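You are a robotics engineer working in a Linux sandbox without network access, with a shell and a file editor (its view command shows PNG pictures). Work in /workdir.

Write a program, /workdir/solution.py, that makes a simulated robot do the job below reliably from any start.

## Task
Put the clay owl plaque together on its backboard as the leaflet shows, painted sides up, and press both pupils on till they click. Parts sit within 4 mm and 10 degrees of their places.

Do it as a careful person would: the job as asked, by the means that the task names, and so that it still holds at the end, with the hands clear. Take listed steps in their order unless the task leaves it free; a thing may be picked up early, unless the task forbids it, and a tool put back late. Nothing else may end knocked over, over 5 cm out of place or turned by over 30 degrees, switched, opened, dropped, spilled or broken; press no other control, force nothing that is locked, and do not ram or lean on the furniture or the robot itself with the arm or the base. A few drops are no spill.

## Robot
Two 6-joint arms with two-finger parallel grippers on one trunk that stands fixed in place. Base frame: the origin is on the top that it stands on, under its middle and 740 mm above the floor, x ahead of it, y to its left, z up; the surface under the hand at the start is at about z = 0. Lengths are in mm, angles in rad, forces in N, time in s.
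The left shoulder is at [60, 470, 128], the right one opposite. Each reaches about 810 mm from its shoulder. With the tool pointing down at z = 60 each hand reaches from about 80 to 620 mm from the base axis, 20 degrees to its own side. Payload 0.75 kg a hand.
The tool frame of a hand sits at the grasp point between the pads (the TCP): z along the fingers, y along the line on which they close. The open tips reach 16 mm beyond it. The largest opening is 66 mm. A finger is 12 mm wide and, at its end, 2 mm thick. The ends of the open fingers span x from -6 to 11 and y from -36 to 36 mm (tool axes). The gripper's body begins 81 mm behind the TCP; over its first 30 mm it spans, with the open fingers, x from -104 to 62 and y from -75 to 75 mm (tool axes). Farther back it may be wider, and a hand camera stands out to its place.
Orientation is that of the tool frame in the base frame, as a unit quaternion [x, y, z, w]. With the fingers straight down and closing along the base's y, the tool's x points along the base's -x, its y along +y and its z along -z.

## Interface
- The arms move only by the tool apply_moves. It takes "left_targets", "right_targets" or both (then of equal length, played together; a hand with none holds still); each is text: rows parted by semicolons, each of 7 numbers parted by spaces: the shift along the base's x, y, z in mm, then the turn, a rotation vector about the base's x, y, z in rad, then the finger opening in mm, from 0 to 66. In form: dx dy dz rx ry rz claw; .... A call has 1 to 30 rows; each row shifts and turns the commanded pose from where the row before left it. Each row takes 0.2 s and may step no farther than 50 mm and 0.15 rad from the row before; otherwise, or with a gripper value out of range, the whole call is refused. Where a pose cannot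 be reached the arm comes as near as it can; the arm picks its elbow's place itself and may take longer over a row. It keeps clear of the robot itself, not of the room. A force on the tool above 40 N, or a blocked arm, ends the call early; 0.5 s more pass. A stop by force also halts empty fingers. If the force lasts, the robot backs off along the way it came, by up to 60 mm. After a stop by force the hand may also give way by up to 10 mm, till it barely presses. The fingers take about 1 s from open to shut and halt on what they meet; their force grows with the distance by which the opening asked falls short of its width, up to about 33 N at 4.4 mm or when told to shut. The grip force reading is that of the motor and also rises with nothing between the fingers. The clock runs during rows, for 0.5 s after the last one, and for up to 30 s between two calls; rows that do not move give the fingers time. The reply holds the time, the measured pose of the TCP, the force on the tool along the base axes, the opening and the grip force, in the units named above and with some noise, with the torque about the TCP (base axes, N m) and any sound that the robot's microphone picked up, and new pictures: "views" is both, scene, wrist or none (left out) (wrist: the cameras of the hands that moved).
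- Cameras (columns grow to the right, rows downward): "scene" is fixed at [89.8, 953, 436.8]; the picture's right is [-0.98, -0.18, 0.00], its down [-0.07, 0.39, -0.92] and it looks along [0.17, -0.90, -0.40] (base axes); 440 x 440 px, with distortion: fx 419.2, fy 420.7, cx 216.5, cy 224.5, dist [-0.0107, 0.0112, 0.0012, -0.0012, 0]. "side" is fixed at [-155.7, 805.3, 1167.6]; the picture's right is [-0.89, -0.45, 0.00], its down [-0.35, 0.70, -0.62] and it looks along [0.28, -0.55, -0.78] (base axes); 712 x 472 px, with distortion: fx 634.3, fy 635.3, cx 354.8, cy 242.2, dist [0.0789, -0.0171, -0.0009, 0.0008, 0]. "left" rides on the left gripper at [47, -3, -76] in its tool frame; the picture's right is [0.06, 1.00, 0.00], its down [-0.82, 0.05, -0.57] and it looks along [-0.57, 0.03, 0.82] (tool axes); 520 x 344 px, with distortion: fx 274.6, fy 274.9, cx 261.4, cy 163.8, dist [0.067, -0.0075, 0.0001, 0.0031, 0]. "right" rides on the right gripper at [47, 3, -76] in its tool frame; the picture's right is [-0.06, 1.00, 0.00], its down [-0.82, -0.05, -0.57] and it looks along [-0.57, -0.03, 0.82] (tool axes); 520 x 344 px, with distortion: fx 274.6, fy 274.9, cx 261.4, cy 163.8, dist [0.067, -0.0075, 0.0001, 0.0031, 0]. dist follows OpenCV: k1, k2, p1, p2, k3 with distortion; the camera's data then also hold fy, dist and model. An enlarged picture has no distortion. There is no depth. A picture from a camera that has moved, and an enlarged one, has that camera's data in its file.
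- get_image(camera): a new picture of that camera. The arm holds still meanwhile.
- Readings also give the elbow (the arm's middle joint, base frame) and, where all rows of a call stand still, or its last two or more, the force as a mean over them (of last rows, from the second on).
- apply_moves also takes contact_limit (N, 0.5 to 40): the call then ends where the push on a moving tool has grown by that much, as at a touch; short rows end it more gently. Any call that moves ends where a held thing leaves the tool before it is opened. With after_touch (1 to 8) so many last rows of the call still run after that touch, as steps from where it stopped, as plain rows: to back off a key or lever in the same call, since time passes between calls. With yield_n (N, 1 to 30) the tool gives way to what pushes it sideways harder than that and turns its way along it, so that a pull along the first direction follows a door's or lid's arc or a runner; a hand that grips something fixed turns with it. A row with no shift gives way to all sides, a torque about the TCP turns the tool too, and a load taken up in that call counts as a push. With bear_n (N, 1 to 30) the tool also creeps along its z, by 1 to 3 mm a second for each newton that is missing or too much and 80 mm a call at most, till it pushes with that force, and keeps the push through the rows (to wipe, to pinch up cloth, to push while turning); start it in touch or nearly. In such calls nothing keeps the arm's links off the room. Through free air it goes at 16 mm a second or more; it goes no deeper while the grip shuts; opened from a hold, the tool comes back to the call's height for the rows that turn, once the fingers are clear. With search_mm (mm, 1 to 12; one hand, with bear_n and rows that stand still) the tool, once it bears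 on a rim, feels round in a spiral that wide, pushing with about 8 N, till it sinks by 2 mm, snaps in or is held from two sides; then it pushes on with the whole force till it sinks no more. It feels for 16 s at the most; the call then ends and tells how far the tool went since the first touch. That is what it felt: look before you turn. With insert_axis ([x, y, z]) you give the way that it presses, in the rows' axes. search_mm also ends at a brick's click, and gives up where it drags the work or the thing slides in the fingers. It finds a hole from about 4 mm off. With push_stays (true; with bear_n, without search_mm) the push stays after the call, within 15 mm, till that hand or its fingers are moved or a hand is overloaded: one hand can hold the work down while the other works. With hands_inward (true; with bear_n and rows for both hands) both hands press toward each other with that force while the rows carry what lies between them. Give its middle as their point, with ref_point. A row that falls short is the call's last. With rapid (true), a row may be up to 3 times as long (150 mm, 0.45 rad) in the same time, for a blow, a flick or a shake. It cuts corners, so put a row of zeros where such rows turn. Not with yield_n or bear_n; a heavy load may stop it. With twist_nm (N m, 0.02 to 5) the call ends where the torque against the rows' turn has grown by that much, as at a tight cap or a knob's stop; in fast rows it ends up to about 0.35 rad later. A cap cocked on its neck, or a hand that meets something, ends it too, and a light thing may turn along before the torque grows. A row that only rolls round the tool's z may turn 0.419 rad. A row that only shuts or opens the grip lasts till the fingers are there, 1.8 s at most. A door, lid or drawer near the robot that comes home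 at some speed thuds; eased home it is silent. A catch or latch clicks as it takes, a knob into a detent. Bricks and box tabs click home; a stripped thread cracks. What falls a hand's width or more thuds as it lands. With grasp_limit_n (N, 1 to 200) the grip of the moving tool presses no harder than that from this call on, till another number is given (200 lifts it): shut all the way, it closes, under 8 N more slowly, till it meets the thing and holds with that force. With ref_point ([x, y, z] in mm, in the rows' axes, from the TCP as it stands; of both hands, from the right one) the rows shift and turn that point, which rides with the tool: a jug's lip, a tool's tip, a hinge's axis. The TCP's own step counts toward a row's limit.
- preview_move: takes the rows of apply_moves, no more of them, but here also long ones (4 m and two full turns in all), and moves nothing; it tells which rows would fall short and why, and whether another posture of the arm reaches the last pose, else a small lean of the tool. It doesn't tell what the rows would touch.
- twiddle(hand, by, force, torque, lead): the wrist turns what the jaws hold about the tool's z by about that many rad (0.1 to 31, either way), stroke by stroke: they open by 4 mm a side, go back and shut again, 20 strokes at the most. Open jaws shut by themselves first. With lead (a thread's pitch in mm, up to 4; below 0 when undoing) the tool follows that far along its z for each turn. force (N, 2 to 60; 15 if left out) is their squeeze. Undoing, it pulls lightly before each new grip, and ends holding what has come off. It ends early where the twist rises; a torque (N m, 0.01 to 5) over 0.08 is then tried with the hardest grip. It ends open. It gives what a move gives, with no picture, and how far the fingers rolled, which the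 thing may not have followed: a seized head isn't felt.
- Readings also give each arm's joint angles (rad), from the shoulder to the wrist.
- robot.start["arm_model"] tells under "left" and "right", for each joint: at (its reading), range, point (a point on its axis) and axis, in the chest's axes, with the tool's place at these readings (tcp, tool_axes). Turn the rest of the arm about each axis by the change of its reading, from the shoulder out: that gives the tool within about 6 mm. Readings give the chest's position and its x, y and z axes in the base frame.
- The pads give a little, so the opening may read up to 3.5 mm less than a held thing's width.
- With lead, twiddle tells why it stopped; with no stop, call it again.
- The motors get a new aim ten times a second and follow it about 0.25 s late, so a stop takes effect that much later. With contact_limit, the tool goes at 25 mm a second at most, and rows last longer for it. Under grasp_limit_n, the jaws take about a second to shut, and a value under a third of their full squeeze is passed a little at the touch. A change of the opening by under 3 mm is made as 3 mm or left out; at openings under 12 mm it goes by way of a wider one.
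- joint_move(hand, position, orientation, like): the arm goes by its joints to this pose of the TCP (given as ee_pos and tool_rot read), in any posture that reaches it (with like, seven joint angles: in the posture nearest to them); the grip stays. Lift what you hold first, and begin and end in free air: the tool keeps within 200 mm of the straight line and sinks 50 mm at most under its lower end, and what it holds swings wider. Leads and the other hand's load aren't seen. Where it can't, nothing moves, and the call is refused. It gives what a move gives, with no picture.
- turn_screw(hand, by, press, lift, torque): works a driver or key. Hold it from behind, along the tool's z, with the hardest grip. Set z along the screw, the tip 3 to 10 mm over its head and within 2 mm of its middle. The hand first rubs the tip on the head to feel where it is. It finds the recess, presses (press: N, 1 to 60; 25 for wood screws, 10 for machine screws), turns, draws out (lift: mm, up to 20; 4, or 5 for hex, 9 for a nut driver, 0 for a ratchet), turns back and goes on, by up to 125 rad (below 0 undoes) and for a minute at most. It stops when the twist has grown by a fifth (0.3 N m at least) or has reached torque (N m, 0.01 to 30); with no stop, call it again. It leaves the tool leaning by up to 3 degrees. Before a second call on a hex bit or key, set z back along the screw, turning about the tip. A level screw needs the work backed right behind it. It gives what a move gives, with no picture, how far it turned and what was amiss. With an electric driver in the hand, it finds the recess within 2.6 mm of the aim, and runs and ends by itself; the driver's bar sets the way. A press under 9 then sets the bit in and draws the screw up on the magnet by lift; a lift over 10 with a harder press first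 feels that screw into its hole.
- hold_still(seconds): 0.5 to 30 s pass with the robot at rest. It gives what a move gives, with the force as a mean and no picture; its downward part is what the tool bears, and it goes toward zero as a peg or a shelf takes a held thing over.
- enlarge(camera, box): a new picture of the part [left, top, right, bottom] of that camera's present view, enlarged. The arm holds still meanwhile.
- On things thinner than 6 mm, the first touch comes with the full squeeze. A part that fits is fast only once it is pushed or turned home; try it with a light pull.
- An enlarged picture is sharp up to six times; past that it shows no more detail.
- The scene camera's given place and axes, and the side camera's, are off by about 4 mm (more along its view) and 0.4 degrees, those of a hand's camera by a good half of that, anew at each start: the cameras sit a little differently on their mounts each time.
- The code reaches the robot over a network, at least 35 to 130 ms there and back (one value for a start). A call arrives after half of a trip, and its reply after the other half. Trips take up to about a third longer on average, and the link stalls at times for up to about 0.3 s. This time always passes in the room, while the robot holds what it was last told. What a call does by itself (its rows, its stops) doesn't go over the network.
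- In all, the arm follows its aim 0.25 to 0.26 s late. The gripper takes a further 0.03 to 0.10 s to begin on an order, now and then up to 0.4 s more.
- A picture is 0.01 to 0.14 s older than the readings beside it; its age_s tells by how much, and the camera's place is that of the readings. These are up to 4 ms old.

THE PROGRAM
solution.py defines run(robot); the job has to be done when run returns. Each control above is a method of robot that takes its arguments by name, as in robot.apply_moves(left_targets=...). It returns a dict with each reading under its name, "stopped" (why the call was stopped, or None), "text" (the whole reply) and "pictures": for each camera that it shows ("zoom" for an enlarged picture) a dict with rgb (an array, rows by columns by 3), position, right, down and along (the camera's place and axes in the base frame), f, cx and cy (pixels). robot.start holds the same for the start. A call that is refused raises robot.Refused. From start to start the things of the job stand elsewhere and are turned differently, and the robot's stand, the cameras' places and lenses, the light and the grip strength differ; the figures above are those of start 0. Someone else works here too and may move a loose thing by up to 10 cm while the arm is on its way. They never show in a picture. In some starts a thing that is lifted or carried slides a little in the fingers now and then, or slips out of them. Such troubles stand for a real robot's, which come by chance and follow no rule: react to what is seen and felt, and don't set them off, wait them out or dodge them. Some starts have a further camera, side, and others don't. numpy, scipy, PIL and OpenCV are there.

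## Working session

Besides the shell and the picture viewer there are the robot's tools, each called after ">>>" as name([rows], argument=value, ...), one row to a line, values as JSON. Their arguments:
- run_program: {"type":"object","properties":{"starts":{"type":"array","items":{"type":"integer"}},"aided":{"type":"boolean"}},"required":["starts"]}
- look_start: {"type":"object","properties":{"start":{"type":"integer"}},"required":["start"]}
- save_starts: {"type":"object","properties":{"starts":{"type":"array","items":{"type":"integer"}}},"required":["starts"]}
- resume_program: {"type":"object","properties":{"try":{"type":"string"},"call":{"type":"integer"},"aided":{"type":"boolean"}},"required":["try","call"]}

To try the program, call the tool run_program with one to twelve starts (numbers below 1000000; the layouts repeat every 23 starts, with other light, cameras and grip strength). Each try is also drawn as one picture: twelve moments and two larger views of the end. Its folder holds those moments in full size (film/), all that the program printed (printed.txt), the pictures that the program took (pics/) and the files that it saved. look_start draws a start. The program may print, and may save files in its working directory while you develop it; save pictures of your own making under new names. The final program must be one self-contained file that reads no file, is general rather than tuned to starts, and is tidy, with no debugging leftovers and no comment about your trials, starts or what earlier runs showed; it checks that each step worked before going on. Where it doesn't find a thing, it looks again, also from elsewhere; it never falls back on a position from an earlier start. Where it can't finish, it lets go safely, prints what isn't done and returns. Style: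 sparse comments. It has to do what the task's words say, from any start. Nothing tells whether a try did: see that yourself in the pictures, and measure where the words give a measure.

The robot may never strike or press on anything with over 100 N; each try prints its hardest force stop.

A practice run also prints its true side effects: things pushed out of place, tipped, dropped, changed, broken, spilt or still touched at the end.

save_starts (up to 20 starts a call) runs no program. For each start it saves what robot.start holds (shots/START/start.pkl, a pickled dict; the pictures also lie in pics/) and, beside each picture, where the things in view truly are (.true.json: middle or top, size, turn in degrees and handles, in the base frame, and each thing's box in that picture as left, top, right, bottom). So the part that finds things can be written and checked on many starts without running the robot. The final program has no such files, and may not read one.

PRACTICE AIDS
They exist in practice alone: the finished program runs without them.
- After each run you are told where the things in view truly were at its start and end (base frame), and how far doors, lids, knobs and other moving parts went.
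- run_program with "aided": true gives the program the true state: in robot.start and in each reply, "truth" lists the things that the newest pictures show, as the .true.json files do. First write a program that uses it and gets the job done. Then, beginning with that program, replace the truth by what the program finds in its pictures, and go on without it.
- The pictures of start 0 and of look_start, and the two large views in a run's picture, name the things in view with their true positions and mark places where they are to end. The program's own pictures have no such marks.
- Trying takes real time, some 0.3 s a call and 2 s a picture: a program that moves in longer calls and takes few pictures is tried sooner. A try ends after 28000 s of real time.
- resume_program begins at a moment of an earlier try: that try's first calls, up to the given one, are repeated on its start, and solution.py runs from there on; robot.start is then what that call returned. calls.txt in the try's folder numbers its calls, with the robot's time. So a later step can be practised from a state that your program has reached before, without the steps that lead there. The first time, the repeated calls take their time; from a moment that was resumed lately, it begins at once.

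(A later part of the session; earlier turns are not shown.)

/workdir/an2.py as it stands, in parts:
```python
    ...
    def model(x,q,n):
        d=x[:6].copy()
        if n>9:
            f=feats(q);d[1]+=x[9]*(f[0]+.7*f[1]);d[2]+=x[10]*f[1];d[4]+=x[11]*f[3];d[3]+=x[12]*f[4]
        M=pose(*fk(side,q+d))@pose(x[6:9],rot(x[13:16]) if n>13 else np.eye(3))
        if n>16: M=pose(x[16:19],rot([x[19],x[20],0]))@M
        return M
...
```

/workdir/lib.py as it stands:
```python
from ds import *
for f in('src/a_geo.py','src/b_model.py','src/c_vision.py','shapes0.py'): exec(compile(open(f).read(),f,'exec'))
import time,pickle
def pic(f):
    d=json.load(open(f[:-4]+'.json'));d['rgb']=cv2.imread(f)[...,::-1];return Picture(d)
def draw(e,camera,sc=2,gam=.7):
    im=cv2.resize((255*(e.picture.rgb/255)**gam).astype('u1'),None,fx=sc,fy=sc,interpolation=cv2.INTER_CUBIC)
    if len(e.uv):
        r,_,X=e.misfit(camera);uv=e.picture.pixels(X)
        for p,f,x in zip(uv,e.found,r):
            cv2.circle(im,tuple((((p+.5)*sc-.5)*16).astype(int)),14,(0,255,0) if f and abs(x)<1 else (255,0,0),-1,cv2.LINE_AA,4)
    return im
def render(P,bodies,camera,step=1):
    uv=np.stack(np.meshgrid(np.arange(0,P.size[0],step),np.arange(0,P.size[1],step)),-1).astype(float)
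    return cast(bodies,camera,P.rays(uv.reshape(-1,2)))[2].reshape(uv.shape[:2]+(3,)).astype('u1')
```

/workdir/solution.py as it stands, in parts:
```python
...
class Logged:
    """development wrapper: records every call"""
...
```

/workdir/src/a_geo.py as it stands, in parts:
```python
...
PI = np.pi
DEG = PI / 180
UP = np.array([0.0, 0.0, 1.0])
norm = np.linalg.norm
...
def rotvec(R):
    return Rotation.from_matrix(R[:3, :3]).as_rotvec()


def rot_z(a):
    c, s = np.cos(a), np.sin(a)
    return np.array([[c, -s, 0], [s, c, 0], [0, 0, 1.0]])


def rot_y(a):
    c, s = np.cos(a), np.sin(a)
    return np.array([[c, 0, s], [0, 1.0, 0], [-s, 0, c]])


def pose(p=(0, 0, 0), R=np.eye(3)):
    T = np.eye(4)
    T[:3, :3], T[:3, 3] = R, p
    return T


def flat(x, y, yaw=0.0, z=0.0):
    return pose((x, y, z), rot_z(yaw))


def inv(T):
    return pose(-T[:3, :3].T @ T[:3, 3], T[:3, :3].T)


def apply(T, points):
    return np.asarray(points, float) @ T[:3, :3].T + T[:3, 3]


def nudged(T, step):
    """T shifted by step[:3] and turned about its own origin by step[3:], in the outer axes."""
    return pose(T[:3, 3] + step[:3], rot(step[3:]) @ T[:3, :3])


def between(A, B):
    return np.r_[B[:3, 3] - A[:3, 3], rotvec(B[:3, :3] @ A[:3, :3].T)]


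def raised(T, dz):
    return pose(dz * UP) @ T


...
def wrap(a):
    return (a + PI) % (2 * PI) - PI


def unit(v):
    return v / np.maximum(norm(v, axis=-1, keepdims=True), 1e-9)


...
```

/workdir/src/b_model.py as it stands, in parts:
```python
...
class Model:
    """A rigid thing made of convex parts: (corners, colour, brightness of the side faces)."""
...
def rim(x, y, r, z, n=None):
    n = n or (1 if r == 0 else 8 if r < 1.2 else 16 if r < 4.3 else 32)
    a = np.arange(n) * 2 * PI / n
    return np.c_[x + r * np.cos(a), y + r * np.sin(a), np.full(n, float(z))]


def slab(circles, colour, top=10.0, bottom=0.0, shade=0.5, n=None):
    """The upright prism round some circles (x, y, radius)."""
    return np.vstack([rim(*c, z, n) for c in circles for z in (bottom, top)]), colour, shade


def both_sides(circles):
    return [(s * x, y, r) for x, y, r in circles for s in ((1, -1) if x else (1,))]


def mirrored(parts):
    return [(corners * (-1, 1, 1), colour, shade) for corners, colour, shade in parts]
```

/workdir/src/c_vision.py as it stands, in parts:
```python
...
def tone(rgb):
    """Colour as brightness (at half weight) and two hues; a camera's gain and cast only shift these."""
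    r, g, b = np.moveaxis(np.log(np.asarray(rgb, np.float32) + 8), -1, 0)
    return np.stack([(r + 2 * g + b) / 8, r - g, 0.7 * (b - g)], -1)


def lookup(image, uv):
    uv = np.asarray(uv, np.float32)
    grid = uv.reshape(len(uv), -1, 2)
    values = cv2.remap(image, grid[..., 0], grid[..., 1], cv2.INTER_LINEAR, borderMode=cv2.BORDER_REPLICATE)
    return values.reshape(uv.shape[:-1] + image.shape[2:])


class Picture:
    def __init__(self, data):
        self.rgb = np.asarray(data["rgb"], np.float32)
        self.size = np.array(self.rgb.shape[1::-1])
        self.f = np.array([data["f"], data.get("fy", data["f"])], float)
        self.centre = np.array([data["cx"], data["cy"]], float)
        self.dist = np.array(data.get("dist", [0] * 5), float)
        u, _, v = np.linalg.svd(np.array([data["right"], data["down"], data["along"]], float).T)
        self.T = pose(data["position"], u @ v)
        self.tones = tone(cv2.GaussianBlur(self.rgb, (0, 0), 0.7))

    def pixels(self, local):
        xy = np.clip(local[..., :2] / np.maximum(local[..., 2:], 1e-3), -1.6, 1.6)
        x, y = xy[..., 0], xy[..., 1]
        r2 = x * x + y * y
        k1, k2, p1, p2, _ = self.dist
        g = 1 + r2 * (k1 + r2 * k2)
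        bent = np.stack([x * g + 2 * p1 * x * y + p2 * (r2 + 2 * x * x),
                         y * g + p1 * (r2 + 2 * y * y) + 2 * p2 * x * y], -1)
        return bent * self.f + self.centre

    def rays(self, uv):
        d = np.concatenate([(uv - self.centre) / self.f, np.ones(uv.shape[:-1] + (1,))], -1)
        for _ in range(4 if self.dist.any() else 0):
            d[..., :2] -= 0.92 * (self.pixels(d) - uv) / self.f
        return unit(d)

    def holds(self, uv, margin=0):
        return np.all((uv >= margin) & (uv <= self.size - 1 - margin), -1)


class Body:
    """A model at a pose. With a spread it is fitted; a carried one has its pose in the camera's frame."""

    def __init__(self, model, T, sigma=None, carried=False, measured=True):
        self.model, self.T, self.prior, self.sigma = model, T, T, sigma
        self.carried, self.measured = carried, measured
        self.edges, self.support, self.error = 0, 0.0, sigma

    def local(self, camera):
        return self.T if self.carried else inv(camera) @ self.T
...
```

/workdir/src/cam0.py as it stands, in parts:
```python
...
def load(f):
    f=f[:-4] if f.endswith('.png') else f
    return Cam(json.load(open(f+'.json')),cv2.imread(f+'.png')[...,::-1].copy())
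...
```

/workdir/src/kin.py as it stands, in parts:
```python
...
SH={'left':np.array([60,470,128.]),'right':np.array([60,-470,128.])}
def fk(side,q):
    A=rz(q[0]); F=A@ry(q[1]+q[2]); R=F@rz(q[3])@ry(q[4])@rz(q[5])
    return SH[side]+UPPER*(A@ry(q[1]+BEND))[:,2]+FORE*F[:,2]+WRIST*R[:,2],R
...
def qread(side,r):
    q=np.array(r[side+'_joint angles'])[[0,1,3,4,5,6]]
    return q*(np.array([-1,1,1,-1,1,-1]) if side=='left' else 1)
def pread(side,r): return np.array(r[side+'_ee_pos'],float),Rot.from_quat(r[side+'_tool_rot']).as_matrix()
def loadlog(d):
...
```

View /workdir/tmp/a.png

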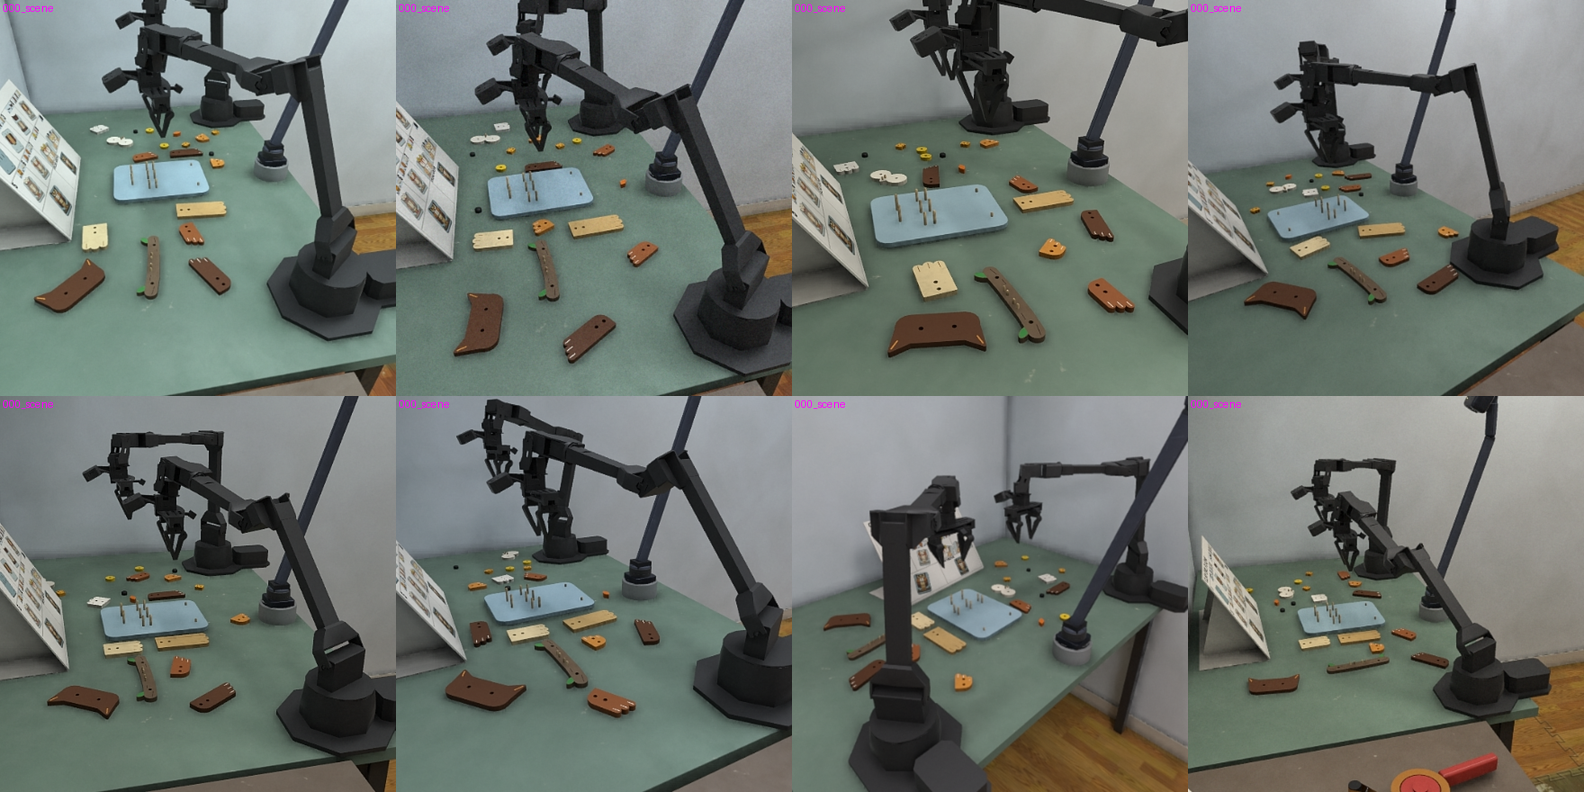

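```bash
cd /workdir && mkdir -p old && cp -r src old/ && cp lib.py shapes0.py ba.py old/ && python3 - <<'E'
s=open('src/c_vision.py').read()
head=s[:s.index("class Picture:")]
new=head+'''class Picture:
    """T is the camera's pose in the room, lens its pose on the tool."""

    def __init__(self, data):
        self.rgb = np.asarray(data["rgb"], np.float32)
        self.size = np.array(self.rgb.shape[1::-1])
        self.f = np.array([data["f"], data.get("fy", data["f"])], float)
        self.centre = np.array([data["cx"], data["cy"]], float)
        self.dist = np.array(data.get("dist", [0] * 5), float)
        u, _, v = np.linalg.svd(np.array([data["right"], data["down"], data["along"]], float).T)
        self.T, self.lens = pose(data["position"], u @ v), np.eye(4)
        self.tones = tone(cv2.GaussianBlur(self.rgb, (0, 0), 0.7))

    def pixels(self, local):
        xy = np.clip(local[..., :2] / np.maximum(local[..., 2:], 1e-3), -1.6, 1.6)
        x, y = xy[..., 0], xy[..., 1]
        r2 = x * x + y * y
        k1, k2, p1, p2, _ = self.dist
        g = 1 + r2 * (k1 + r2 * k2)
        bent = np.stack([x * g + 2 * p1 * x * y + p2 * (r2 + 2 * x * x),
                         y * g + p1 * (r2 + 2 * y * y) + 2 * p2 * x * y], -1)
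        return bent * self.f + self.centre

    def rays(self, uv):
        d = np.concatenate([(uv - self.centre) / self.f, np.ones(uv.shape[:-1] + (1,))], -1)
        for _ in range(4):
            d[..., :2] -= 0.92 * (self.pixels(d) - uv) / self.f
        return unit(d)

    def holds(self, uv, margin=0):
        return np.all((uv >= margin) & (uv <= self.size - 1 - margin), -1)

    def cover(self, bodies):
        """The pixels that these bodies take up."""
        mask = np.zeros(self.size[::-1], np.uint8)
        for body in bodies:
            for corners in body.model.convex:
                X = apply(body.local(self), corners)
                if X[:, 2].min() > 1:
                    uv = X[:, :2] / X[:, 2:] * self.f + self.centre if body.carried else self.pixels(X)
                    cv2.fillConvexPoly(mask, cv2.convexHull(uv.round().astype(np.int32)), 1)
        return mask


class Body:
    """A model at a pose, in the tool's frame if carried.

    A fit moves it by its own spread and, through its basis, with the unknowns that all bodies share.
    """

    def __init__(self, model, T, own=None, basis=None, carried=False, measured=True):
        self.model, self.T, self.own, self.basis = model, T, own, basis
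        self.carried, self.measured = carried, measured
        self.edges, self.support = 0, 0.0

    def local(self, picture):
        return inv(picture.lens if self.carried else picture.T) @ self.T

    def seen(self, support=0.6, edges=25):
        return self.support >= support and self.edges >= edges


def cast(bodies, picture, rays):
    """Distance, body index (-1 for the table) and colour of what the camera's rays meet first."""
    down = rays @ picture.T[2, :3]
    depth = np.where(down < -1e-3, -picture.T[2, 3] / np.minimum(down, -1e-3), 1e6) + 20
    owner = np.full(len(rays), -1)
    colour = np.tile(np.array(TABLE, float), (len(rays), 1))

    def near(directions, middle, radius):
        distance = norm(middle)
        if distance <= radius:
            return np.arange(len(directions))
        return np.nonzero(directions @ middle > np.sqrt(distance ** 2 - radius ** 2))[0]

    for index, body in enumerate(bodies):
        L = body.local(picture)
        some = near(rays, apply(L, body.model.middle), body.model.radius)
        if not len(some):
            continue
        origin, directions = inv(L)[:3, 3], rays[some] @ L[:3, :3]
        for planes, middle, radius, paint, shade in body.model.parts:
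            few = near(directions, middle - origin, radius)
            if not len(few):
                continue
            slope = directions[few] @ planes[:, :3].T + 1e-12
            t = -(planes[:, :3] @ origin + planes[:, 3]) / slope
            entering = np.where(slope < 0, t, -1e9)
            enter, leave = entering.max(1), np.where(slope > 0, t, 1e9).min(1)
            hit = (enter < leave) & (enter > 0) & (enter < depth[some[few]] - 1e-3)
            ids = some[few[hit]]
            depth[ids], owner[ids] = enter[hit], index
            colour[ids] = paint * np.where(planes[entering[hit].argmax(1), 2:3] > 0.7, 1.0, shade)
    return depth, owner, colour


class Edges:
    """The bodies' edges that a picture should show, and where it does show them."""

    def __init__(self, picture, bodies):
        self.picture, self.bodies = picture, bodies
        rows = [np.zeros((0, 7))]
        for index, body in enumerate(bodies):
            if body.measured:
                m, L = body.model, body.local(picture)
                sight = inv(L)[:3, 3] - m.points
                front = [np.sum(sight * n, 1) > 0 for n in m.faces]
                ids = np.nonzero((front[0] != front[1]) | (front[0] & m.sharp))[0]
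                X = apply(L, m.points[ids])
                uv = picture.pixels(X)
                tangent = picture.pixels(X + 0.1 * m.tangents[ids] @ L[:3, :3].T) - uv
                good = np.nonzero(picture.holds(uv, 5) & (X[:, 2] > 20) & (norm(tangent, axis=1) > 0.02))[0]
                cell = max(2.5, norm(tangent[good], axis=1).sum() / 60)
                good = good[np.unique((uv[good] // cell) @ (1, 4096), return_index=True)[1]]
                rows.append(np.c_[np.full(len(good), index), ids[good], uv[good],
                                  unit(tangent[good]) @ [[0, 1], [-1, 0]], norm(X[good], axis=1)])
        rows = np.vstack(rows)
        probes = rows[:, None, 2:4] + np.array([-2.6, -0.6, 0, 0.6, 2.6])[:, None] * rows[:, None, 4:6]
        depth, owner, colour = cast(bodies, picture, picture.rays(probes.reshape(-1, 2)))
        depth, owner, shades = depth.reshape(-1, 5), owner.reshape(-1, 5), tone(colour).reshape(-1, 5, 3)
        contrast = shades[:, 3] - shades[:, 1]
        blind = np.array([not b.measured for b in bodies] + [False])
        keep = ((depth[:, 2] > rows[:, 6] - 0.4) & (norm(contrast, axis=1) > 0.09) & ~blind[owner].any(1)
                & (norm(shades[:, [0, 4]] - shades[:, [1, 3]], axis=2).max(1) < 0.04)
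                & (owner[:, [1, 3]] == rows[:, :1]).any(1))
        rows = rows[keep]
        self.body, self.sample = rows[:, :2].astype(int).T
        self.uv, self.normal, self.contrast = rows[:, 2:4], rows[:, 4:6], contrast[keep]
        self.points = np.array([bodies[b].model.points[s] for b, s in zip(self.body, self.sample)]).reshape(-1, 3)
        self.target, self.found = self.uv.copy(), np.zeros(len(rows), bool)

    def response(self, ids, uv):
        across = 1.6 * self.normal[ids, None]
        step = lookup(self.picture.tones, uv + across) - lookup(self.picture.tones, uv - across)
        contrast = self.contrast[ids, None]
        along = np.sum(step * contrast, -1) / np.sum(contrast ** 2, -1)
        return along * np.clip(along * norm(contrast, axis=-1) / (norm(step, axis=-1) + 0.01), 0, 1) ** 2

    def best_shift(self, ids, reach):
        """The shift in the picture that lays these edges best on the picture's."""
        if len(ids) < 10:
            return np.zeros(2)
        ids = ids[::len(ids) // 300 + 1]
        steps = np.arange(-reach, reach + 0.1, 2.0)
        shifts = np.stack(np.meshgrid(steps, steps), -1).reshape(-1, 2)
        score = np.clip(self.response(ids, self.uv[ids, None] + shifts), 0, 0.7).mean(0)
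        score = cv2.GaussianBlur(score.reshape(len(steps), -1), (0, 0), 0.8).ravel()
        return shifts[np.argmax(score * (1 - 0.1 * np.sum(shifts ** 2, 1) / reach ** 2))]

    def search(self, reach, shift):
        if not len(self.uv):
            return
        ids = np.arange(len(self.uv))
        steps = np.arange(-reach - 0.5, reach + 0.6, 0.5)
        start, normal = (self.uv + shift)[:, None], self.normal[:, None]
        sideways = [k * normal @ [[0, 1], [-1, 0]] for k in (-1, 0, 1)]
        r = gaussian_filter1d(sum(self.response(ids, start + steps[:, None] * normal + s) for s in sideways) / 3, 1, 1)
        peak = (r[:, 1:-1] >= r[:, :-2]) & (r[:, 1:-1] > r[:, 2:]) & (r[:, 1:-1] > 0.22)
        score = peak * np.minimum(r[:, 1:-1], 0.8) * np.exp(-0.7 * (steps[1:-1] / reach) ** 2)
        start = start + steps[1 + score.argmax(1), None, None] * normal
        fine = np.arange(-3.5, 3.6, 0.5)
        line = sum(lookup(self.picture.rgb, start + fine[:, None] * normal + s) for s in sideways)
        weights = (line[:, 11] - line[:, 3]) / (line[:, 11] + line[:, 3] + 60)
        slope = gaussian_filter1d(np.sum(line * weights[:, None], -1), 1.4, 1, order=1, mode="nearest")
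        k = 4 + slope[:, 4:11].argmax(1)
        a, b, c = (slope[ids, k + j] for j in (-1, 0, 1))
        offset = fine[k] + 0.25 * (a - c) / np.minimum(a - 2 * b + c, -1e-6)
        offset += 0.37 * np.clip(self.contrast[:, 0], -0.5, 0.5)  # the brighter side bleeds over
        self.found = (score.max(1) > 0) & (b >= a) & (b >= c)
        self.target = start[:, 0] + np.clip(offset, -2, 2)[:, None] * self.normal

    def misfit(self):
        """Distances in pixels from the found edges, their gradients and the points, in the camera's frame."""
        frames = np.array([b.local(self.picture) for b in self.bodies])[self.body]
        X = np.einsum("nij,nj->ni", frames[:, :3, :3], self.points) + frames[:, :3, 3]
        gradient = self.normal * self.picture.f / X[:, 2:]
        gradient = np.c_[gradient, -np.sum(gradient * X[:, :2], 1) / X[:, 2]]
        return np.sum((self.picture.pixels(X) - self.target) * self.normal, 1), gradient, X


def fit(picture, eye, bodies, doubt, reaches=(6, 3, 2.5), sweep=0):
    """Moves the eye (the tool that bears the camera) and the bodies till their edges lie on the picture's.

    doubt is the covariance of the shared unknowns; their correction and new covariance are returned.
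    """
    n, private = len(doubt), [b for b in bodies if b.own is not None]
    prior = np.diag(np.concatenate([np.ones(n)] + [b.own ** -2.0 for b in private]))
    prior[:n, :n] = np.linalg.inv(doubt)
    first, moves = {}, {}
    for b in [eye] + bodies:
        first[b], moves[b] = b.T, np.zeros((6, len(prior)))
        if b.basis is not None:
            moves[b][:, :n] = b.basis
    for i, b in enumerate(private):
        moves[b][:, n + 6 * i:n + 6 * i + 6] = np.eye(6)
    x = np.zeros(len(prior))
    picture.T = eye.T @ picture.lens
    for reach in reaches:
        edges = Edges(picture, bodies)
        shift = np.zeros((len(edges.uv), 2))
        if sweep:
            group = np.array([i if b.basis is None else -1 for i, b in enumerate(bodies)])[edges.body]
            for g in np.unique(group):
                shift[group == g] = edges.best_shift(np.nonzero(group == g)[0], sweep)
        edges.search(reach, shift)
        for width in ([sweep] if sweep else []) + [reach / k for k in (1, 2, 3, 4, 5)]:
            r, gradient, X = edges.misfit()
            J = np.zeros((len(r), len(x)))
            for index in np.unique(edges.body):
                body, ids = bodies[index], edges.body == index
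                camera = picture.lens if body.carried else picture.T
                g, P = gradient[ids] @ camera[:3, :3].T, apply(camera, X[ids])
                for b, sign in ((body, 1),) if body.carried else ((body, 1), (eye, -1)):
                    J[ids] += sign * np.c_[g, np.cross(P - b.T[:3, 3], g)] @ moves[b]
            crowd = 1 + np.bincount(edges.body)[edges.body] / 100
            weight = edges.found / (1 + (r / width) ** 2) ** 2 / max(0.6, width) ** 2 / crowd
            H = prior + J.T @ (J * weight[:, None])
            x -= np.linalg.solve(H, prior @ x + J.T @ (weight * r))
            for b in first:
                b.T = nudged(first[b], moves[b] @ x)
            picture.T = eye.T @ picture.lens
        sweep = 0
    close = edges.found & (abs(edges.misfit()[0]) < 1.0)
    for index, b in enumerate(bodies):
        b.edges = np.sum(edges.body == index)
        b.support = np.sum(close[edges.body == index]) / max(b.edges, 1)
    return x[:n], np.linalg.inv(H)[:n, :n]
'''
open('src/c_vision.py','w').write(new)
E
cat > src/d_shapes.py <<'E'


# ---------------------------------------------------------------- the plaque and the fingers

TABLE, WOOD, BLACK = (92, 108, 90), (135, 115, 85), (35, 35, 35)


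def peg(x, y, foot, top, r=3.0):
    rims = ((r, foot + 0.02), (r, top - 2.2), (0.53 * r, top))
    return np.vstack([rim(x, y, radius, z, 16) for radius, z in rims]), WOOD, 1.0


def holes(points, colour, r=3.58):
    return [slab([(x, y, r)], np.array(colour) / 4 + 4, 10.02, 8, 1.0, 16) for x, y in points]


def oval(x, y, yaw, length, width, colour, top=10.0):
    outline = apply(flat(x, y, yaw), rim(0, 0, 1, 0, 20) * (length, width, 0))
    return np.vstack([outline, outline + top * UP]), colour, 0.5


class Kind:
    """A shape with its origin between its holes. A grip is (x, y, heading of the line of closing, width)."""

    def __init__(self, name, parts, sockets=(), grips=(), round_=False):
        self.name, self.model, self.grips, self.round = name, Model(parts), grips, round_
        self.sockets = np.array([(x, y, 0.0) for x, y in sockets])
        self.colour, self.top = parts[0][1], parts[0][0][:, 2].max()
        self.outlines = [c[:, :2] for c, colour, _ in parts if np.array_equal(colour, self.colour)]
        self.centre = (np.vstack(self.outlines).min(0) + np.vstack(self.outlines).max(0)) / 2
        self.span = norm(np.vstack(self.outlines) - self.centre, axis=1).max()
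        self.area = self.stencil(0.0, 1.0).sum()

    def stencil(self, yaw, cell):
        half = int((self.span + 8) / cell) + 1
        mask = np.zeros((8 * half + 4, 8 * half + 4), np.uint8)
        for outline in self.outlines:
            points = (outline - self.centre) @ rot_z(yaw)[:2, :2].T * 4 / cell + 4 * half + 1.5
            cv2.fillConvexPoly(mask, cv2.convexHull(points.round().astype(np.int32)), 1)
        return cv2.resize(mask.astype(np.float32), None, fx=0.25, fy=0.25, interpolation=cv2.INTER_AREA)


PAIR, EYES = [(0, 9.5), (0, -9.5)], [(24, 0), (-24, 0)]


def wing(size, side, length, colour, grip):
    tips = [(13.13, 6.85 - length), (-0.06, 12.59 - length), (-13.25, 19.84 - length)]
    y = tips[2][1]
    outline = np.vstack([rim(0, 1.42, 20.1, 0)[8:17, :2], rim(17.81, 19.35, 2.17, 0)[:5, :2], [(19.98, y), (-20.1, y)]])
    parts = [slab([(*p, 0) for p in outline], colour)]
    parts += [slab([(*tip, 6.85), (tip[0], y + 2, 6.85)], colour) for tip in tips] + holes(PAIR, colour)
    return Kind(f"{size} {side} wing", parts if side == "left" else mirrored(parts), PAIR, [(0, grip, 0, 40)])


def breast(size, length, colour, grip):
    y = 12.63 - length
    parts = [slab(both_sides([(25.83, 19.32, 2.21), (28.04, y, 0)]), colour)]
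    parts += [slab([(*tip, 9.62)], colour) for tip in ((18.42, y), (-18.42, y), (0, y - 3))]
    return Kind(f"{size} breast piece", parts + holes(PAIR, colour), PAIR, [(0, grip, 0, 56)])


def head(colour=(88, 56, 44)):
    ear = [slab([(64.8, 39.28, 2.62), (37.85, 27.96, 0), (60.5, -11.8, 0)], colour)]
    parts = [slab(both_sides([(39.28, -7.35, 22.9), (49.85, 27.96, 0)]), colour)] + ear + mirrored(ear)
    return Kind("head", parts + holes(EYES, colour), EYES, [(x, -1.1, PI / 2, 58.2) for x in (-24, -16, 16, 24)])


def face(colour=(185, 172, 150)):
    parts = [slab([(*eye, 25.03)], colour, n=48) for eye in EYES]
    parts += [slab(both_sides([(0, -30.06, 2.24), (11.85, -16.04, 0), (0, 9.57, 2.24)]), colour)]
    parts += holes(EYES, colour) + [peg(0, y, 10, 19, 2.53) for y in (-12, -22)]
    return Kind("face", parts, EYES, [(x, 0, a * DEG, 50) for x, _ in EYES for a in (60, 75, 90, 105, 120)])


def branch(colour=(100, 78, 62), leaf=(62, 115, 55)):
    spine = [(-77.8, 1.9, 13.07), (-39.7, -1.07, 13.07), (30.7, 0, 13.07), (78, 2.95, 13.05)]
    sockets = [(58, 0), (-58, 0)]
    parts = [slab(spine[i:i + 2], colour) for i in range(3)]
    parts += [oval(-71.5, 17.75, 2.13, 13.1, 6.5, leaf, 9.8), oval(73.9, 20.06, 0.94, 13.1, 6.5, leaf, 9.8)]
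    parts += holes(sockets, colour, 3.45) + [peg(x, 3.8, 10, 19, 2.53) for x in (-23.5, -11.5, 11.5, 23.5)]
    return Kind("branch", parts, sockets, [(0, -0.47, PI / 2 + 0.015, 26.1)])


def foot(colour=(165, 112, 35)):
    sockets = [(6, 0), (-6, 0)]
    parts = [slab(both_sides([(8.4, 2.4, 4.14), (12.54, -4.95, 0)]), colour)]
    parts += [oval(x, -7.03, PI / 2, 9.05, 4.48, colour) for x in (-8.2, 0, 8.2)]
    return Kind("foot", parts + holes(sockets, colour, 2.97), sockets, [(0, -2.5, 0, 25.2)])


def beak(colour=(170, 88, 35)):
    corners = both_sides([(0, 15.3, 1.69), (6.31, 5, 1.69), (4.5, -5, 1.69), (0, -11.8, 1.69)])
    return Kind("beak", [slab(corners, colour, 13, n=16)], [(0, 5), (0, -5)], [(0, 4, 0, 16)])


def ring(colour=(185, 155, 40)):
    parts = [slab([(0, 0, 14.92)], colour)] + holes([(0, 0)], colour)
    return Kind("eye ring", parts, [(0, 0)], [(0, 0, 0, 29.8)], True)


def pupil(colour=(30, 30, 29)):
    dome = np.vstack([rim(0, 0, r, z, 32) for r, z in ((8.5, 0), (8.5, 8), (7.8, 9.45), (5.3, 11.3), (2.5, 12.5))])
    return Kind("pupil", [(dome, colour, 1.0)], [(0, 0)], [(0, 0, 0, 17)], True)


BODY_Y, EYE_Y, BRANCH_Y, DECK = 23.74, 79.29, -102.74, 13.1


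def backboard(colour=(120, 142, 152)):
    parts = [slab(both_sides([(70.87, y, 25.63) for y in (105.87, -105.87)]), colour, DECK, -30, n=16)]
    parts += [peg(x, BODY_Y + y, DECK, 43) for x in (-52, 0, 52) for _, y in PAIR]
    parts += [peg(x, EYE_Y, DECK, 51) for x, _ in EYES] + [peg(x, BRANCH_Y, DECK, 23.5) for x in (58, -58)]
    return Kind("backboard", parts)


class Seat:
    """Where a piece belongs on the board, and how high the pegs for it stand."""

    def __init__(self, kind, x, y, layer, tips):
        self.kind, self.T, self.tips = kind, flat(x, y, 0, DECK + 10 * layer), tips


def leaflet_steps():
    def layer(n, size, wing_size, breast_size):
        return [Seat(breast(size, *breast_size), 0, BODY_Y, n, 43),
                Seat(wing(size, "left", *wing_size), -52, BODY_Y, n, 43),
                Seat(wing(size, "right", *wing_size), 52, BODY_Y, n, 43)]

    feet, rings, pupils = foot(), ring(), pupil()
    return [layer(0, "long", (88.25, (88, 58, 46), -22), (107.07, (180, 145, 88), -28)),
            [Seat(branch(), 0, BRANCH_Y, 0, 23.5), Seat(head(), 0, EYE_Y, 0, 51)],
            layer(1, "medium", (58.23, (130, 74, 48), -12), (69.15, (195, 172, 125), -15)),
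            [Seat(feet, x, BRANCH_Y + 3.8, 1, DECK + 19) for x in (-17.5, 17.5)] + [Seat(face(), 0, EYE_Y, 1, 51)],
            layer(2, "short", (30.3, (175, 110, 50), -4.5), (31.06, (195, 186, 168), -3)),
            [Seat(beak(), 0, EYE_Y - 17, 2, DECK + 29)] + [Seat(rings, x, EYE_Y, 2, 51) for x, _ in EYES],
            [Seat(pupils, x, EYE_Y, 3, 51) for x, _ in EYES]]


TIP = np.array([4.35, 0, 16.0])


def blade(z, margin=0.0):
    """The corners of a cut through the finger on the +y side, at no opening."""
    k = (16 - z) / 25.06
    corners = np.array([(-0.69, -0.15), (9.38, -0.15), (9.38, 1.15), (-0.69, 1.15)])
    corners += k * np.array([(-8.56, 2.27), (5.32, 2.95), (4.94, 11.32), (-8.56, 11.32)])
    return np.c_[corners + margin * np.array([(-1, -1), (1, -1), (1, 1), (-1, 1)]), np.full(4, z + margin)]


def finger_models():
    knuckle = [(25 + x, y, z - 51) for x, z, _ in rim(0, 0, 7, 0, 12) for y in (6, 26)]
    knuckle += [(x, y, -70) for x in (-10, 20) for y in (5, 28)]
    root = [(x, y, -72) for x in (-26, 10) for y in (5, 26)]
    parts = [(np.vstack([blade(16, 0.4), blade(-40, 0.4), root]), BLACK, 1.0), (np.array(knuckle), BLACK, 1.0)]
    return [Model([(c * (1, side, 1), *look) for c, *look in parts], 50) for side in (1, -1)]


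def fingertips(opening):
    corners = np.vstack([blade(16), blade(-9)]) + (0, opening / 2, 0)
    return Model([(corners * (1, side, 1), BLACK, 1.0) for side in (1, -1)], 0.5)


def hand_points(opening):
    """Points on the fingers and on the gripper's body, in the tool's frame."""
    cuts = [blade(z) for z in (*range(16, 3, -1), *range(2, -30, -3), -36, -45)]
    side = np.array([a + t * (b - a) for c in cuts for a, b in (c[:2], c[2:]) for t in np.linspace(0, 1, 7)])
    side[:, 1] += opening / 2
    body = [(x, y, z) for x in np.linspace(-104, 62, 7) for y in np.linspace(-75, 75, 5) for z in (-81, -111)
            if x > -60 or abs(y) < 40]
    body += [(x, y, z) for x in (-140, -110, 55) for y in (-35, 0, 35) for z in (-110, -145, -185)]
    return np.vstack([side, side * (1, -1, 1)]), np.array(body, float)
E
python3 - <<'E'
import sys;sys.path.insert(0,'/workdir/src')
from kin import *
import pickle
np.set_printoptions(suppress=True,precision=3)
for k in range(0,12,2):
    r=pickle.load(open(f'/workdir/shots/{k}/start.pkl','rb'))
    print([ (pread(s,r)[0]-fk(s,qread(s,r))[0]+SH[s]).round(1) for s in SH], r['left_ee_pos'],r['right_ee_pos'],r['left_grip_width'])
print(r.keys()); print(r['pictures']['left'].keys(), r['pictures']['left']['right'],r['pictures']['left']['position'])
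L=loadlog('/workdir/runs/005_start0');print(L[3][1:3],L[3][3]['text'][:900])
E
```

```text
[array([ 60.3, 470.3, 128.2]), array([  59.9, -470.8,  127.9])] [340.8, 96.6, 211.6] [381.8, -171.5, 212.8] 66.0
[array([ 59.8, 470. , 128.5]), array([  59.8, -470.1,  127.7])] [350.2, 53.5, 211.7] [310.0, -171.1, 250.5] 65.9
[array([ 59.6, 469.7, 128.7]), array([  60.3, -470.7,  127.7])] [335.3, 114.3, 214.0] [272.8, -99.4, 264.0] 66.0
[array([ 59.6, 469.9, 128.4]), array([  59.8, -470.3,  128.1])] [351.4, 45.0, 211.6] [293.7, -198.6, 270.0] 66.0
[array([ 60.3, 470.6, 128.9]), array([  59.5, -470.2,  128. ])] [289.7, 12.1, 212.0] [305.4, -286.8, 315.8] 66.1
[array([ 60. , 470.7, 128.7]), array([  60.3, -470.5,  127.5])] [345.3, 78.6, 212.2] [290.5, -203.6, 296.0] 66.0
dict_keys(['stopped', 'text', 'time', 'left_ee_pos', 'left_tool_rot', 'left_contact_force', 'left_ft_torque', 'left_grip_width', 'left_grasp_force', 'left_joint angles', 'left_elbow', 'right_ee_pos', 'right_tool_rot', 'right_contact_force', 'right_ft_torque', 'right_grip_width', 'right_grasp_force', 'right_joint angles', 'right_elbow', 'chest position', 'chest axes', 'pictures', 'arm_model'])
dict_keys(['position', 'right', 'down', 'along', 'f', 'cx', 'cy', 'fy', 'dist', 'model', 'age_s', 'rgb']) [-0.059  0.998  0.013] [298.4  74.9 287.9]
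('apply_moves', {'left_targets': '23.3333 0.0000 -13.3333 0.0000 0.0000 0.0000 66.0000;23.3333 0.0000 -13.3333 0.0000 0.0000 0.0000 66.0000;23.3333 0.0000 -13.3333 0.0000 0.0000 0.0000 66.0000;0.0000 0.0000 0.0000 0.0000 0.0000 0.0000 66.0000;0.0000 0.0000 0.0000 0.0000 0.0000 0.0000 66.0000', 'views': 'wrist'}) time: 5.2
left_ee_pos: [345.8, 53.7, 112.9]
left_tool_rot: [0.002, 1.0, 0.001, 0.001]
left_contact_force: [-11.7, 16.3, -2.0]
left_mean force: [-11.44, 16.17, -2.94]
left_ft_torque: [0.33, 0.12, -0.01]
left_grip_width: 66.0
left_grasp_force: 0.1
left_joint angles: [0.97, 0.55, 0.0, 1.155, -0.002, 1.436, 0.965]
left_elbow: [177.1, 299.1, 353.0]
right_ee_pos: [301.4, -400.1, 203.7]
right_tool_rot: [-0.001, 1.0, 0.002, -0.003]
right_contact_force: [10.3, 4.2, 4.1]
right_mean force: [10.12, 3.94, 4.29]
right_ft_torque: [-0.09, 0.09, -0.01]
right_grip_width: 66.0
right_grasp_force: 0.0
right_joint angles: [0.278, -0.347, 0.0, 2.009, 0.005, 1.487, 0.276]
right_elbow: [15.9, -483.0, 430.1]
left joints allow a turn about the tool's z of: [4.014, -2.094]
chest position: [0.1, -0.0, 128.0]
chest axes: [[1.0, 0.0, 0.0], [0.0, 1.0, 0.0], [0.0, 0.0, 1.0]]
```

```bash
cd /workdir && cat > src/e_arm.py <<'E'


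# ---------------------------------------------------------------- the arms

UPPER, BEND, FORE, WRIST = 305.9, 0.1974, 300.0, 199.7
LIMITS = np.array([[-2.9, -1.7, 0.62, -2.9, 0.3, -2.9], [2.9, 1.12, 3.0, 2.9, 2.1, 2.9]])
DOWN = pose(R=np.diag([-1.0, 1, -1]))
WIDE = 66.0


def aimed(x, y, z, heading, tilt=0.0):
    """The tool pointing down, its camera looking toward heading and its fingers leaning that way by tilt."""
    return flat(x, y, heading, z) @ pose(R=rot_y(-tilt)) @ DOWN


def heading_of(T):
    return np.arctan2(-T[0, 1], T[1, 1])


def blend(A, B, t, turn=0.0):
    """The pose at the share t of the way from A to B, turning about the vertical by turn."""
    rest = rotvec(rot_z(-turn) @ B[:3, :3] @ A[:3, :3].T)
    return pose(A[:3, 3] + t * (B[:3, 3] - A[:3, 3]), rot_z(t * turn) @ rot(t * rest) @ A[:3, :3])


class Halted(Exception):
    """A move was cut short."""


class Arm:
    """One arm. It learns how far its readings are off (errors) and how far its joints trail their aim (lag)."""

    def __init__(self, robot, side):
        self.robot, self.side = robot, side
        self.sign = 1 if side == "left" else -1
        self.shoulder = np.array([60, 470 * self.sign, 128.0])
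        self.errors = np.zeros(9)
        self.lag = np.array([[0, -6, -2, 0, -10, 0], [3.5, 18, 10, 4, 5, 3.5]]).T / 1000
        self.lag_doubt = np.array([np.diag([0.005, 0.3 * band]) ** 2 for band in self.lag[:, 1]])
        self.claw = WIDE
        self.note(robot.start)
        self.aim = self.reading
        self.lens = self.rated_lens = inv(self.reading) @ Picture(robot.start["pictures"][side]).T
        self.table_tone = None

    def forward(self, q):
        base = rot_z(q[0])
        fore = base @ rot_y(q[1] + q[2])
        R = fore @ rot_z(q[3]) @ rot_y(q[4]) @ rot_z(q[5])
        return pose(self.shoulder + UPPER * (base @ rot_y(q[1] + BEND))[:, 2] + FORE * fore[:, 2] + WRIST * R[:, 2], R)

    def joints(self, T):
        w = T[:3, 3] - WRIST * T[:3, 2] - self.shoulder
        d, base, lean = norm(w), np.arctan2(w[1], w[0]), np.arctan2(np.hypot(w[0], w[1]), w[2])
        upper = lean - np.arccos(min(1, (UPPER ** 2 + d * d - FORE ** 2) / (2 * UPPER * d)))
        fore = lean + np.arccos(np.clip((FORE ** 2 + d * d - UPPER ** 2) / (2 * FORE * d), -1, 1))
        M = (rot_z(base) @ rot_y(fore)).T @ T[:3, :3]
        return np.array([base, upper - BEND, fore - upper + BEND, np.arctan2(M[1, 2], M[0, 2]),
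                         np.arccos(np.clip(M[2, 2], -1, 1)), np.arctan2(M[2, 1], -M[2, 0])])

    def jacobian(self):
        T = self.forward(self.q)
        return np.array([between(T, self.forward(self.q + step)) for step in np.eye(6) * 1e-5]).T * 1e5

    @property
    def tool(self):
        return pose(self.errors[6:]) @ self.forward(self.q + self.errors[:6])

    def needed(self, T):
        """The joint readings at which the tool is truly at T."""
        return self.joints(pose(-self.errors[6:]) @ T) - self.errors[:6]

    def strain(self, T):
        """How far the joints would be past their limits."""
        q = self.needed(T)
        return np.maximum(0, np.maximum(LIMITS[0] - q, q - LIMITS[1])).sum()

    def note(self, reply):
        self.reading = pose(reply[self.side + "_ee_pos"], Rotation.from_quat(reply[self.side + "_tool_rot"]).as_matrix())
        self.q, self.opening = self.joints(self.reading), reply[self.side + "_grip_width"]
        self.heard = reply["text"]

    def picture(self):
        reply = self.robot.get_image(camera=self.side)
        self.note(reply)
        picture = Picture(reply["pictures"][self.side])
        picture.lens, picture.T = self.lens, self.tool @ self.lens
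        return picture

    def send(self, aims, **options):
        rows = []
        for aim in aims:
            step = between(self.aim, aim)
            n = int(max(norm(step[:3]) / 48, norm(step[3:]) / 0.148)) + 1
            rows += [" ".join(f"{v:.6f}" for v in (*step / n, self.claw))] * n
            self.aim = aim
        for i in range(0, len(rows), 30):
            reply = self.robot.apply_moves(**{self.side + "_targets": ";".join(rows[i:i + 30])}, **options)
            self.note(reply)
            if reply["stopped"]:
                self.aim = self.forward(self.q + self.lag[:, 0])
                self.lag_doubt[:, 0, 0] += 0.01 ** 2
                raise Halted(reply["stopped"])

    def sync(self):
        """Sets the aim to a known pose; only in free air."""
        aim = self.forward(self.q + self.lag[:, 0])
        try:
            self.note(self.robot.joint_move(hand=self.side, position=aim[:3, 3].tolist(),
                                            orientation=Rotation.from_matrix(aim[:3, :3]).as_quat().tolist()))
            self.aim = aim
        except self.robot.Refused:
            self.lag_doubt[:, 0, 0] += 0.01 ** 2

    def grip(self, opening):
        self.claw = float(np.clip(opening, 0, WIDE))
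        self.send([self.aim] * 2)

    def leg(self, A, B):
        """Poses from A to B, one a row, turning the way that the last joint can."""
        change = self.needed(B) - self.needed(A)
        turn = change[0] - change[5] + wrap(heading_of(B) - heading_of(A) - change[0] + change[5])
        lean = norm(rotvec(rot_z(-turn) @ B[:3, :3] @ A[:3, :3].T))
        n = int(max(norm(B[:3, 3] - A[:3, 3]) / 32, np.hypot(turn, lean) / 0.125)) + 3
        speeds = np.minimum(np.minimum(np.arange(1, n + 1), np.arange(n, 0, -1)), 3)
        return [blend(A, B, t, turn) for t in np.cumsum(speeds) / speeds.sum()]

    def glide(self, poses):
        self.lag_doubt[:, 0, 0] += (norm(self.needed(poses[-1]) - self.q) * 0.004) ** 2
        self.send([self.forward(self.needed(T) + self.lag[:, 0]) for T in poses + poses[-1:]])

    def steer(self, target, pace=8.0, learn=True):
        """One short straight move, each joint led by as much as it will trail."""
        start, goal = self.tool, self.needed(target)
        way = np.clip((goal - self.q) / 0.0015, -1, 1)
        h = np.c_[np.ones(6), np.sign(way)]
        variance = np.einsum("ji,jik,jk->j", h, self.lag_doubt, h)
        lead = self.lag[:, 0] + way * (self.lag[:, 1] - 0.4 * np.sqrt(variance))
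        n = int(norm(target[:3, 3] - start[:3, 3]) / pace) + 1
        before = self.q
        self.send([self.forward(self.needed(blend(start, target, min(i / n, 1))) + lead) for i in range(n + 2)])
        miss = goal + lead - self.q - np.sum(h * self.lag, 1)
        for j in np.nonzero(abs(way) == 1)[0] if learn else ():
            if way[j] * (self.q[j] - before[j]) > 0.001 or way[j] * miss[j] > 0:
                gain = self.lag_doubt[j] @ h[j] / (variance[j] + 0.0012 ** 2)
                self.lag[j] += gain * miss[j]
                self.lag_doubt[j] -= np.outer(gain, h[j] @ self.lag_doubt[j])
        self.lag[:, 1] = np.maximum(self.lag[:, 1], 0.001)
        self.lag_doubt += np.diag([0.001, 0.0005]) ** 2

    def settle(self, target, across=0.5, along=1.0, turn=0.5 * DEG, tries=5):
        for attempt in range(tries + 1):
            miss = between(self.tool, target)
            if norm(miss[:2]) < across and abs(miss[2]) < along and norm(miss[3:]) < turn:
                return True
            if attempt < tries:
                self.steer(target)
        return False
E
cat > build.py <<'E'
import sys
parts=['a_geo','b_model','c_vision','d_shapes','e_arm','f_room','g_find','h_job']
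import os
src=''.join(open(f'/workdir/src/{p}.py').read() for p in parts if os.path.exists(f'/workdir/src/{p}.py'))
if __name__=='__main__':
    for extra in sys.argv[1:]: src+='\n'+open(f'/workdir/src/{extra}.py').read()
    open('/workdir/solution.py','w').write(src)
E
cat > src/t.py <<'E'
def run(robot):
    robot=Logged(robot)
    np.set_printoptions(suppress=True,linewidth=200,precision=1)
    A={s:Arm(robot,s) for s in('left','right')}
    for a in A.values():
        a.sync()
        a.glide(a.leg(a.tool,aimed(300,430*a.sign,210,0,-.35)))
    for a in A.values():
        s=a.sign
        a.picture()
        for x,y,h in((230,20,0),(330,100,.8),(400,230,.3),(380,330,1.3),(300,330,1.6),(280,330,2.6),(260,200,2.6),(250,60,2.9),(300,160,1.6)):
            T=aimed(x,y*s,205,h*s,-.35)
            if a.strain(T): print('skip',x,y,h);continue
            a.glide(a.leg(a.tool,T));a.picture()
        T=aimed(370,40*s,100,0,0)
        a.glide(a.leg(a.tool,T))
        for d in((0,0,0),(0,0,-10),(1.5,0,0),(0,1.5,0),(-1,-1,0),(0,0,-10),(0,0,15),(0,0,-15)):
            T=pose(d)@T;out=[]
            for k in range(5):
                a.steer(T);m=between(a.tool,T);out.append(m[:3])
                if norm(m[:2])<.4 and abs(m[2])<.8: break
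            print(a.side[0],d,*out,np.degrees(m[3:]))
        print((a.lag*1000).T.ravel())
        a.glide(a.leg(a.tool,raised(a.tool,100))+a.leg(raised(a.tool,100),aimed(300,430*s,210,0,-.35)))
E
python3 build.py dev t && python3 -c "
exec(open('solution.py').read())
for st in leaflet_steps():
    for s in st: print(s.kind.name,round(float(s.kind.area)),s.kind.centre.round(1),round(s.kind.span,1),end='; ')
print(hand_points(40)[0].shape,hand_points(40)[1].shape)"
```

```text
long breast piece 7057 [  0.  -42.8] 69.5; long left wing 4055 [ -0.1 -33.4] 57.8; long right wing 4056 [  0.1 -33.4] 57.8; branch 4656 [0.1 0.9] 91.0; head 7589 [0.  5.8] 75.5; medium breast piece 4912 [  0.  -23.8] 52.5; medium left wing 2840 [ -0.1 -18.4] 43.9; medium right wing 2840 [  0.1 -18.4] 43.9; foot 532 [ 0.  -4.8] 15.2; foot 532 [ 0.  -4.8] 15.2; face 4165 [ 0.  -3.6] 49.3; short breast piece 2763 [ 0.  -4.8] 37.5; short left wing 1711 [-0.1 -4.4] 31.9; short right wing 1711 [ 0.1 -4.4] 31.9; beak 323 [0.  1.8] 15.2; eye ring 708 [0. 0.] 14.9; eye ring 708 [0. 0.] 14.9; pupil 234 [0. 0.] 8.5; pupil 234 [0. 0.] 8.5; (728, 3) (89, 3)
```

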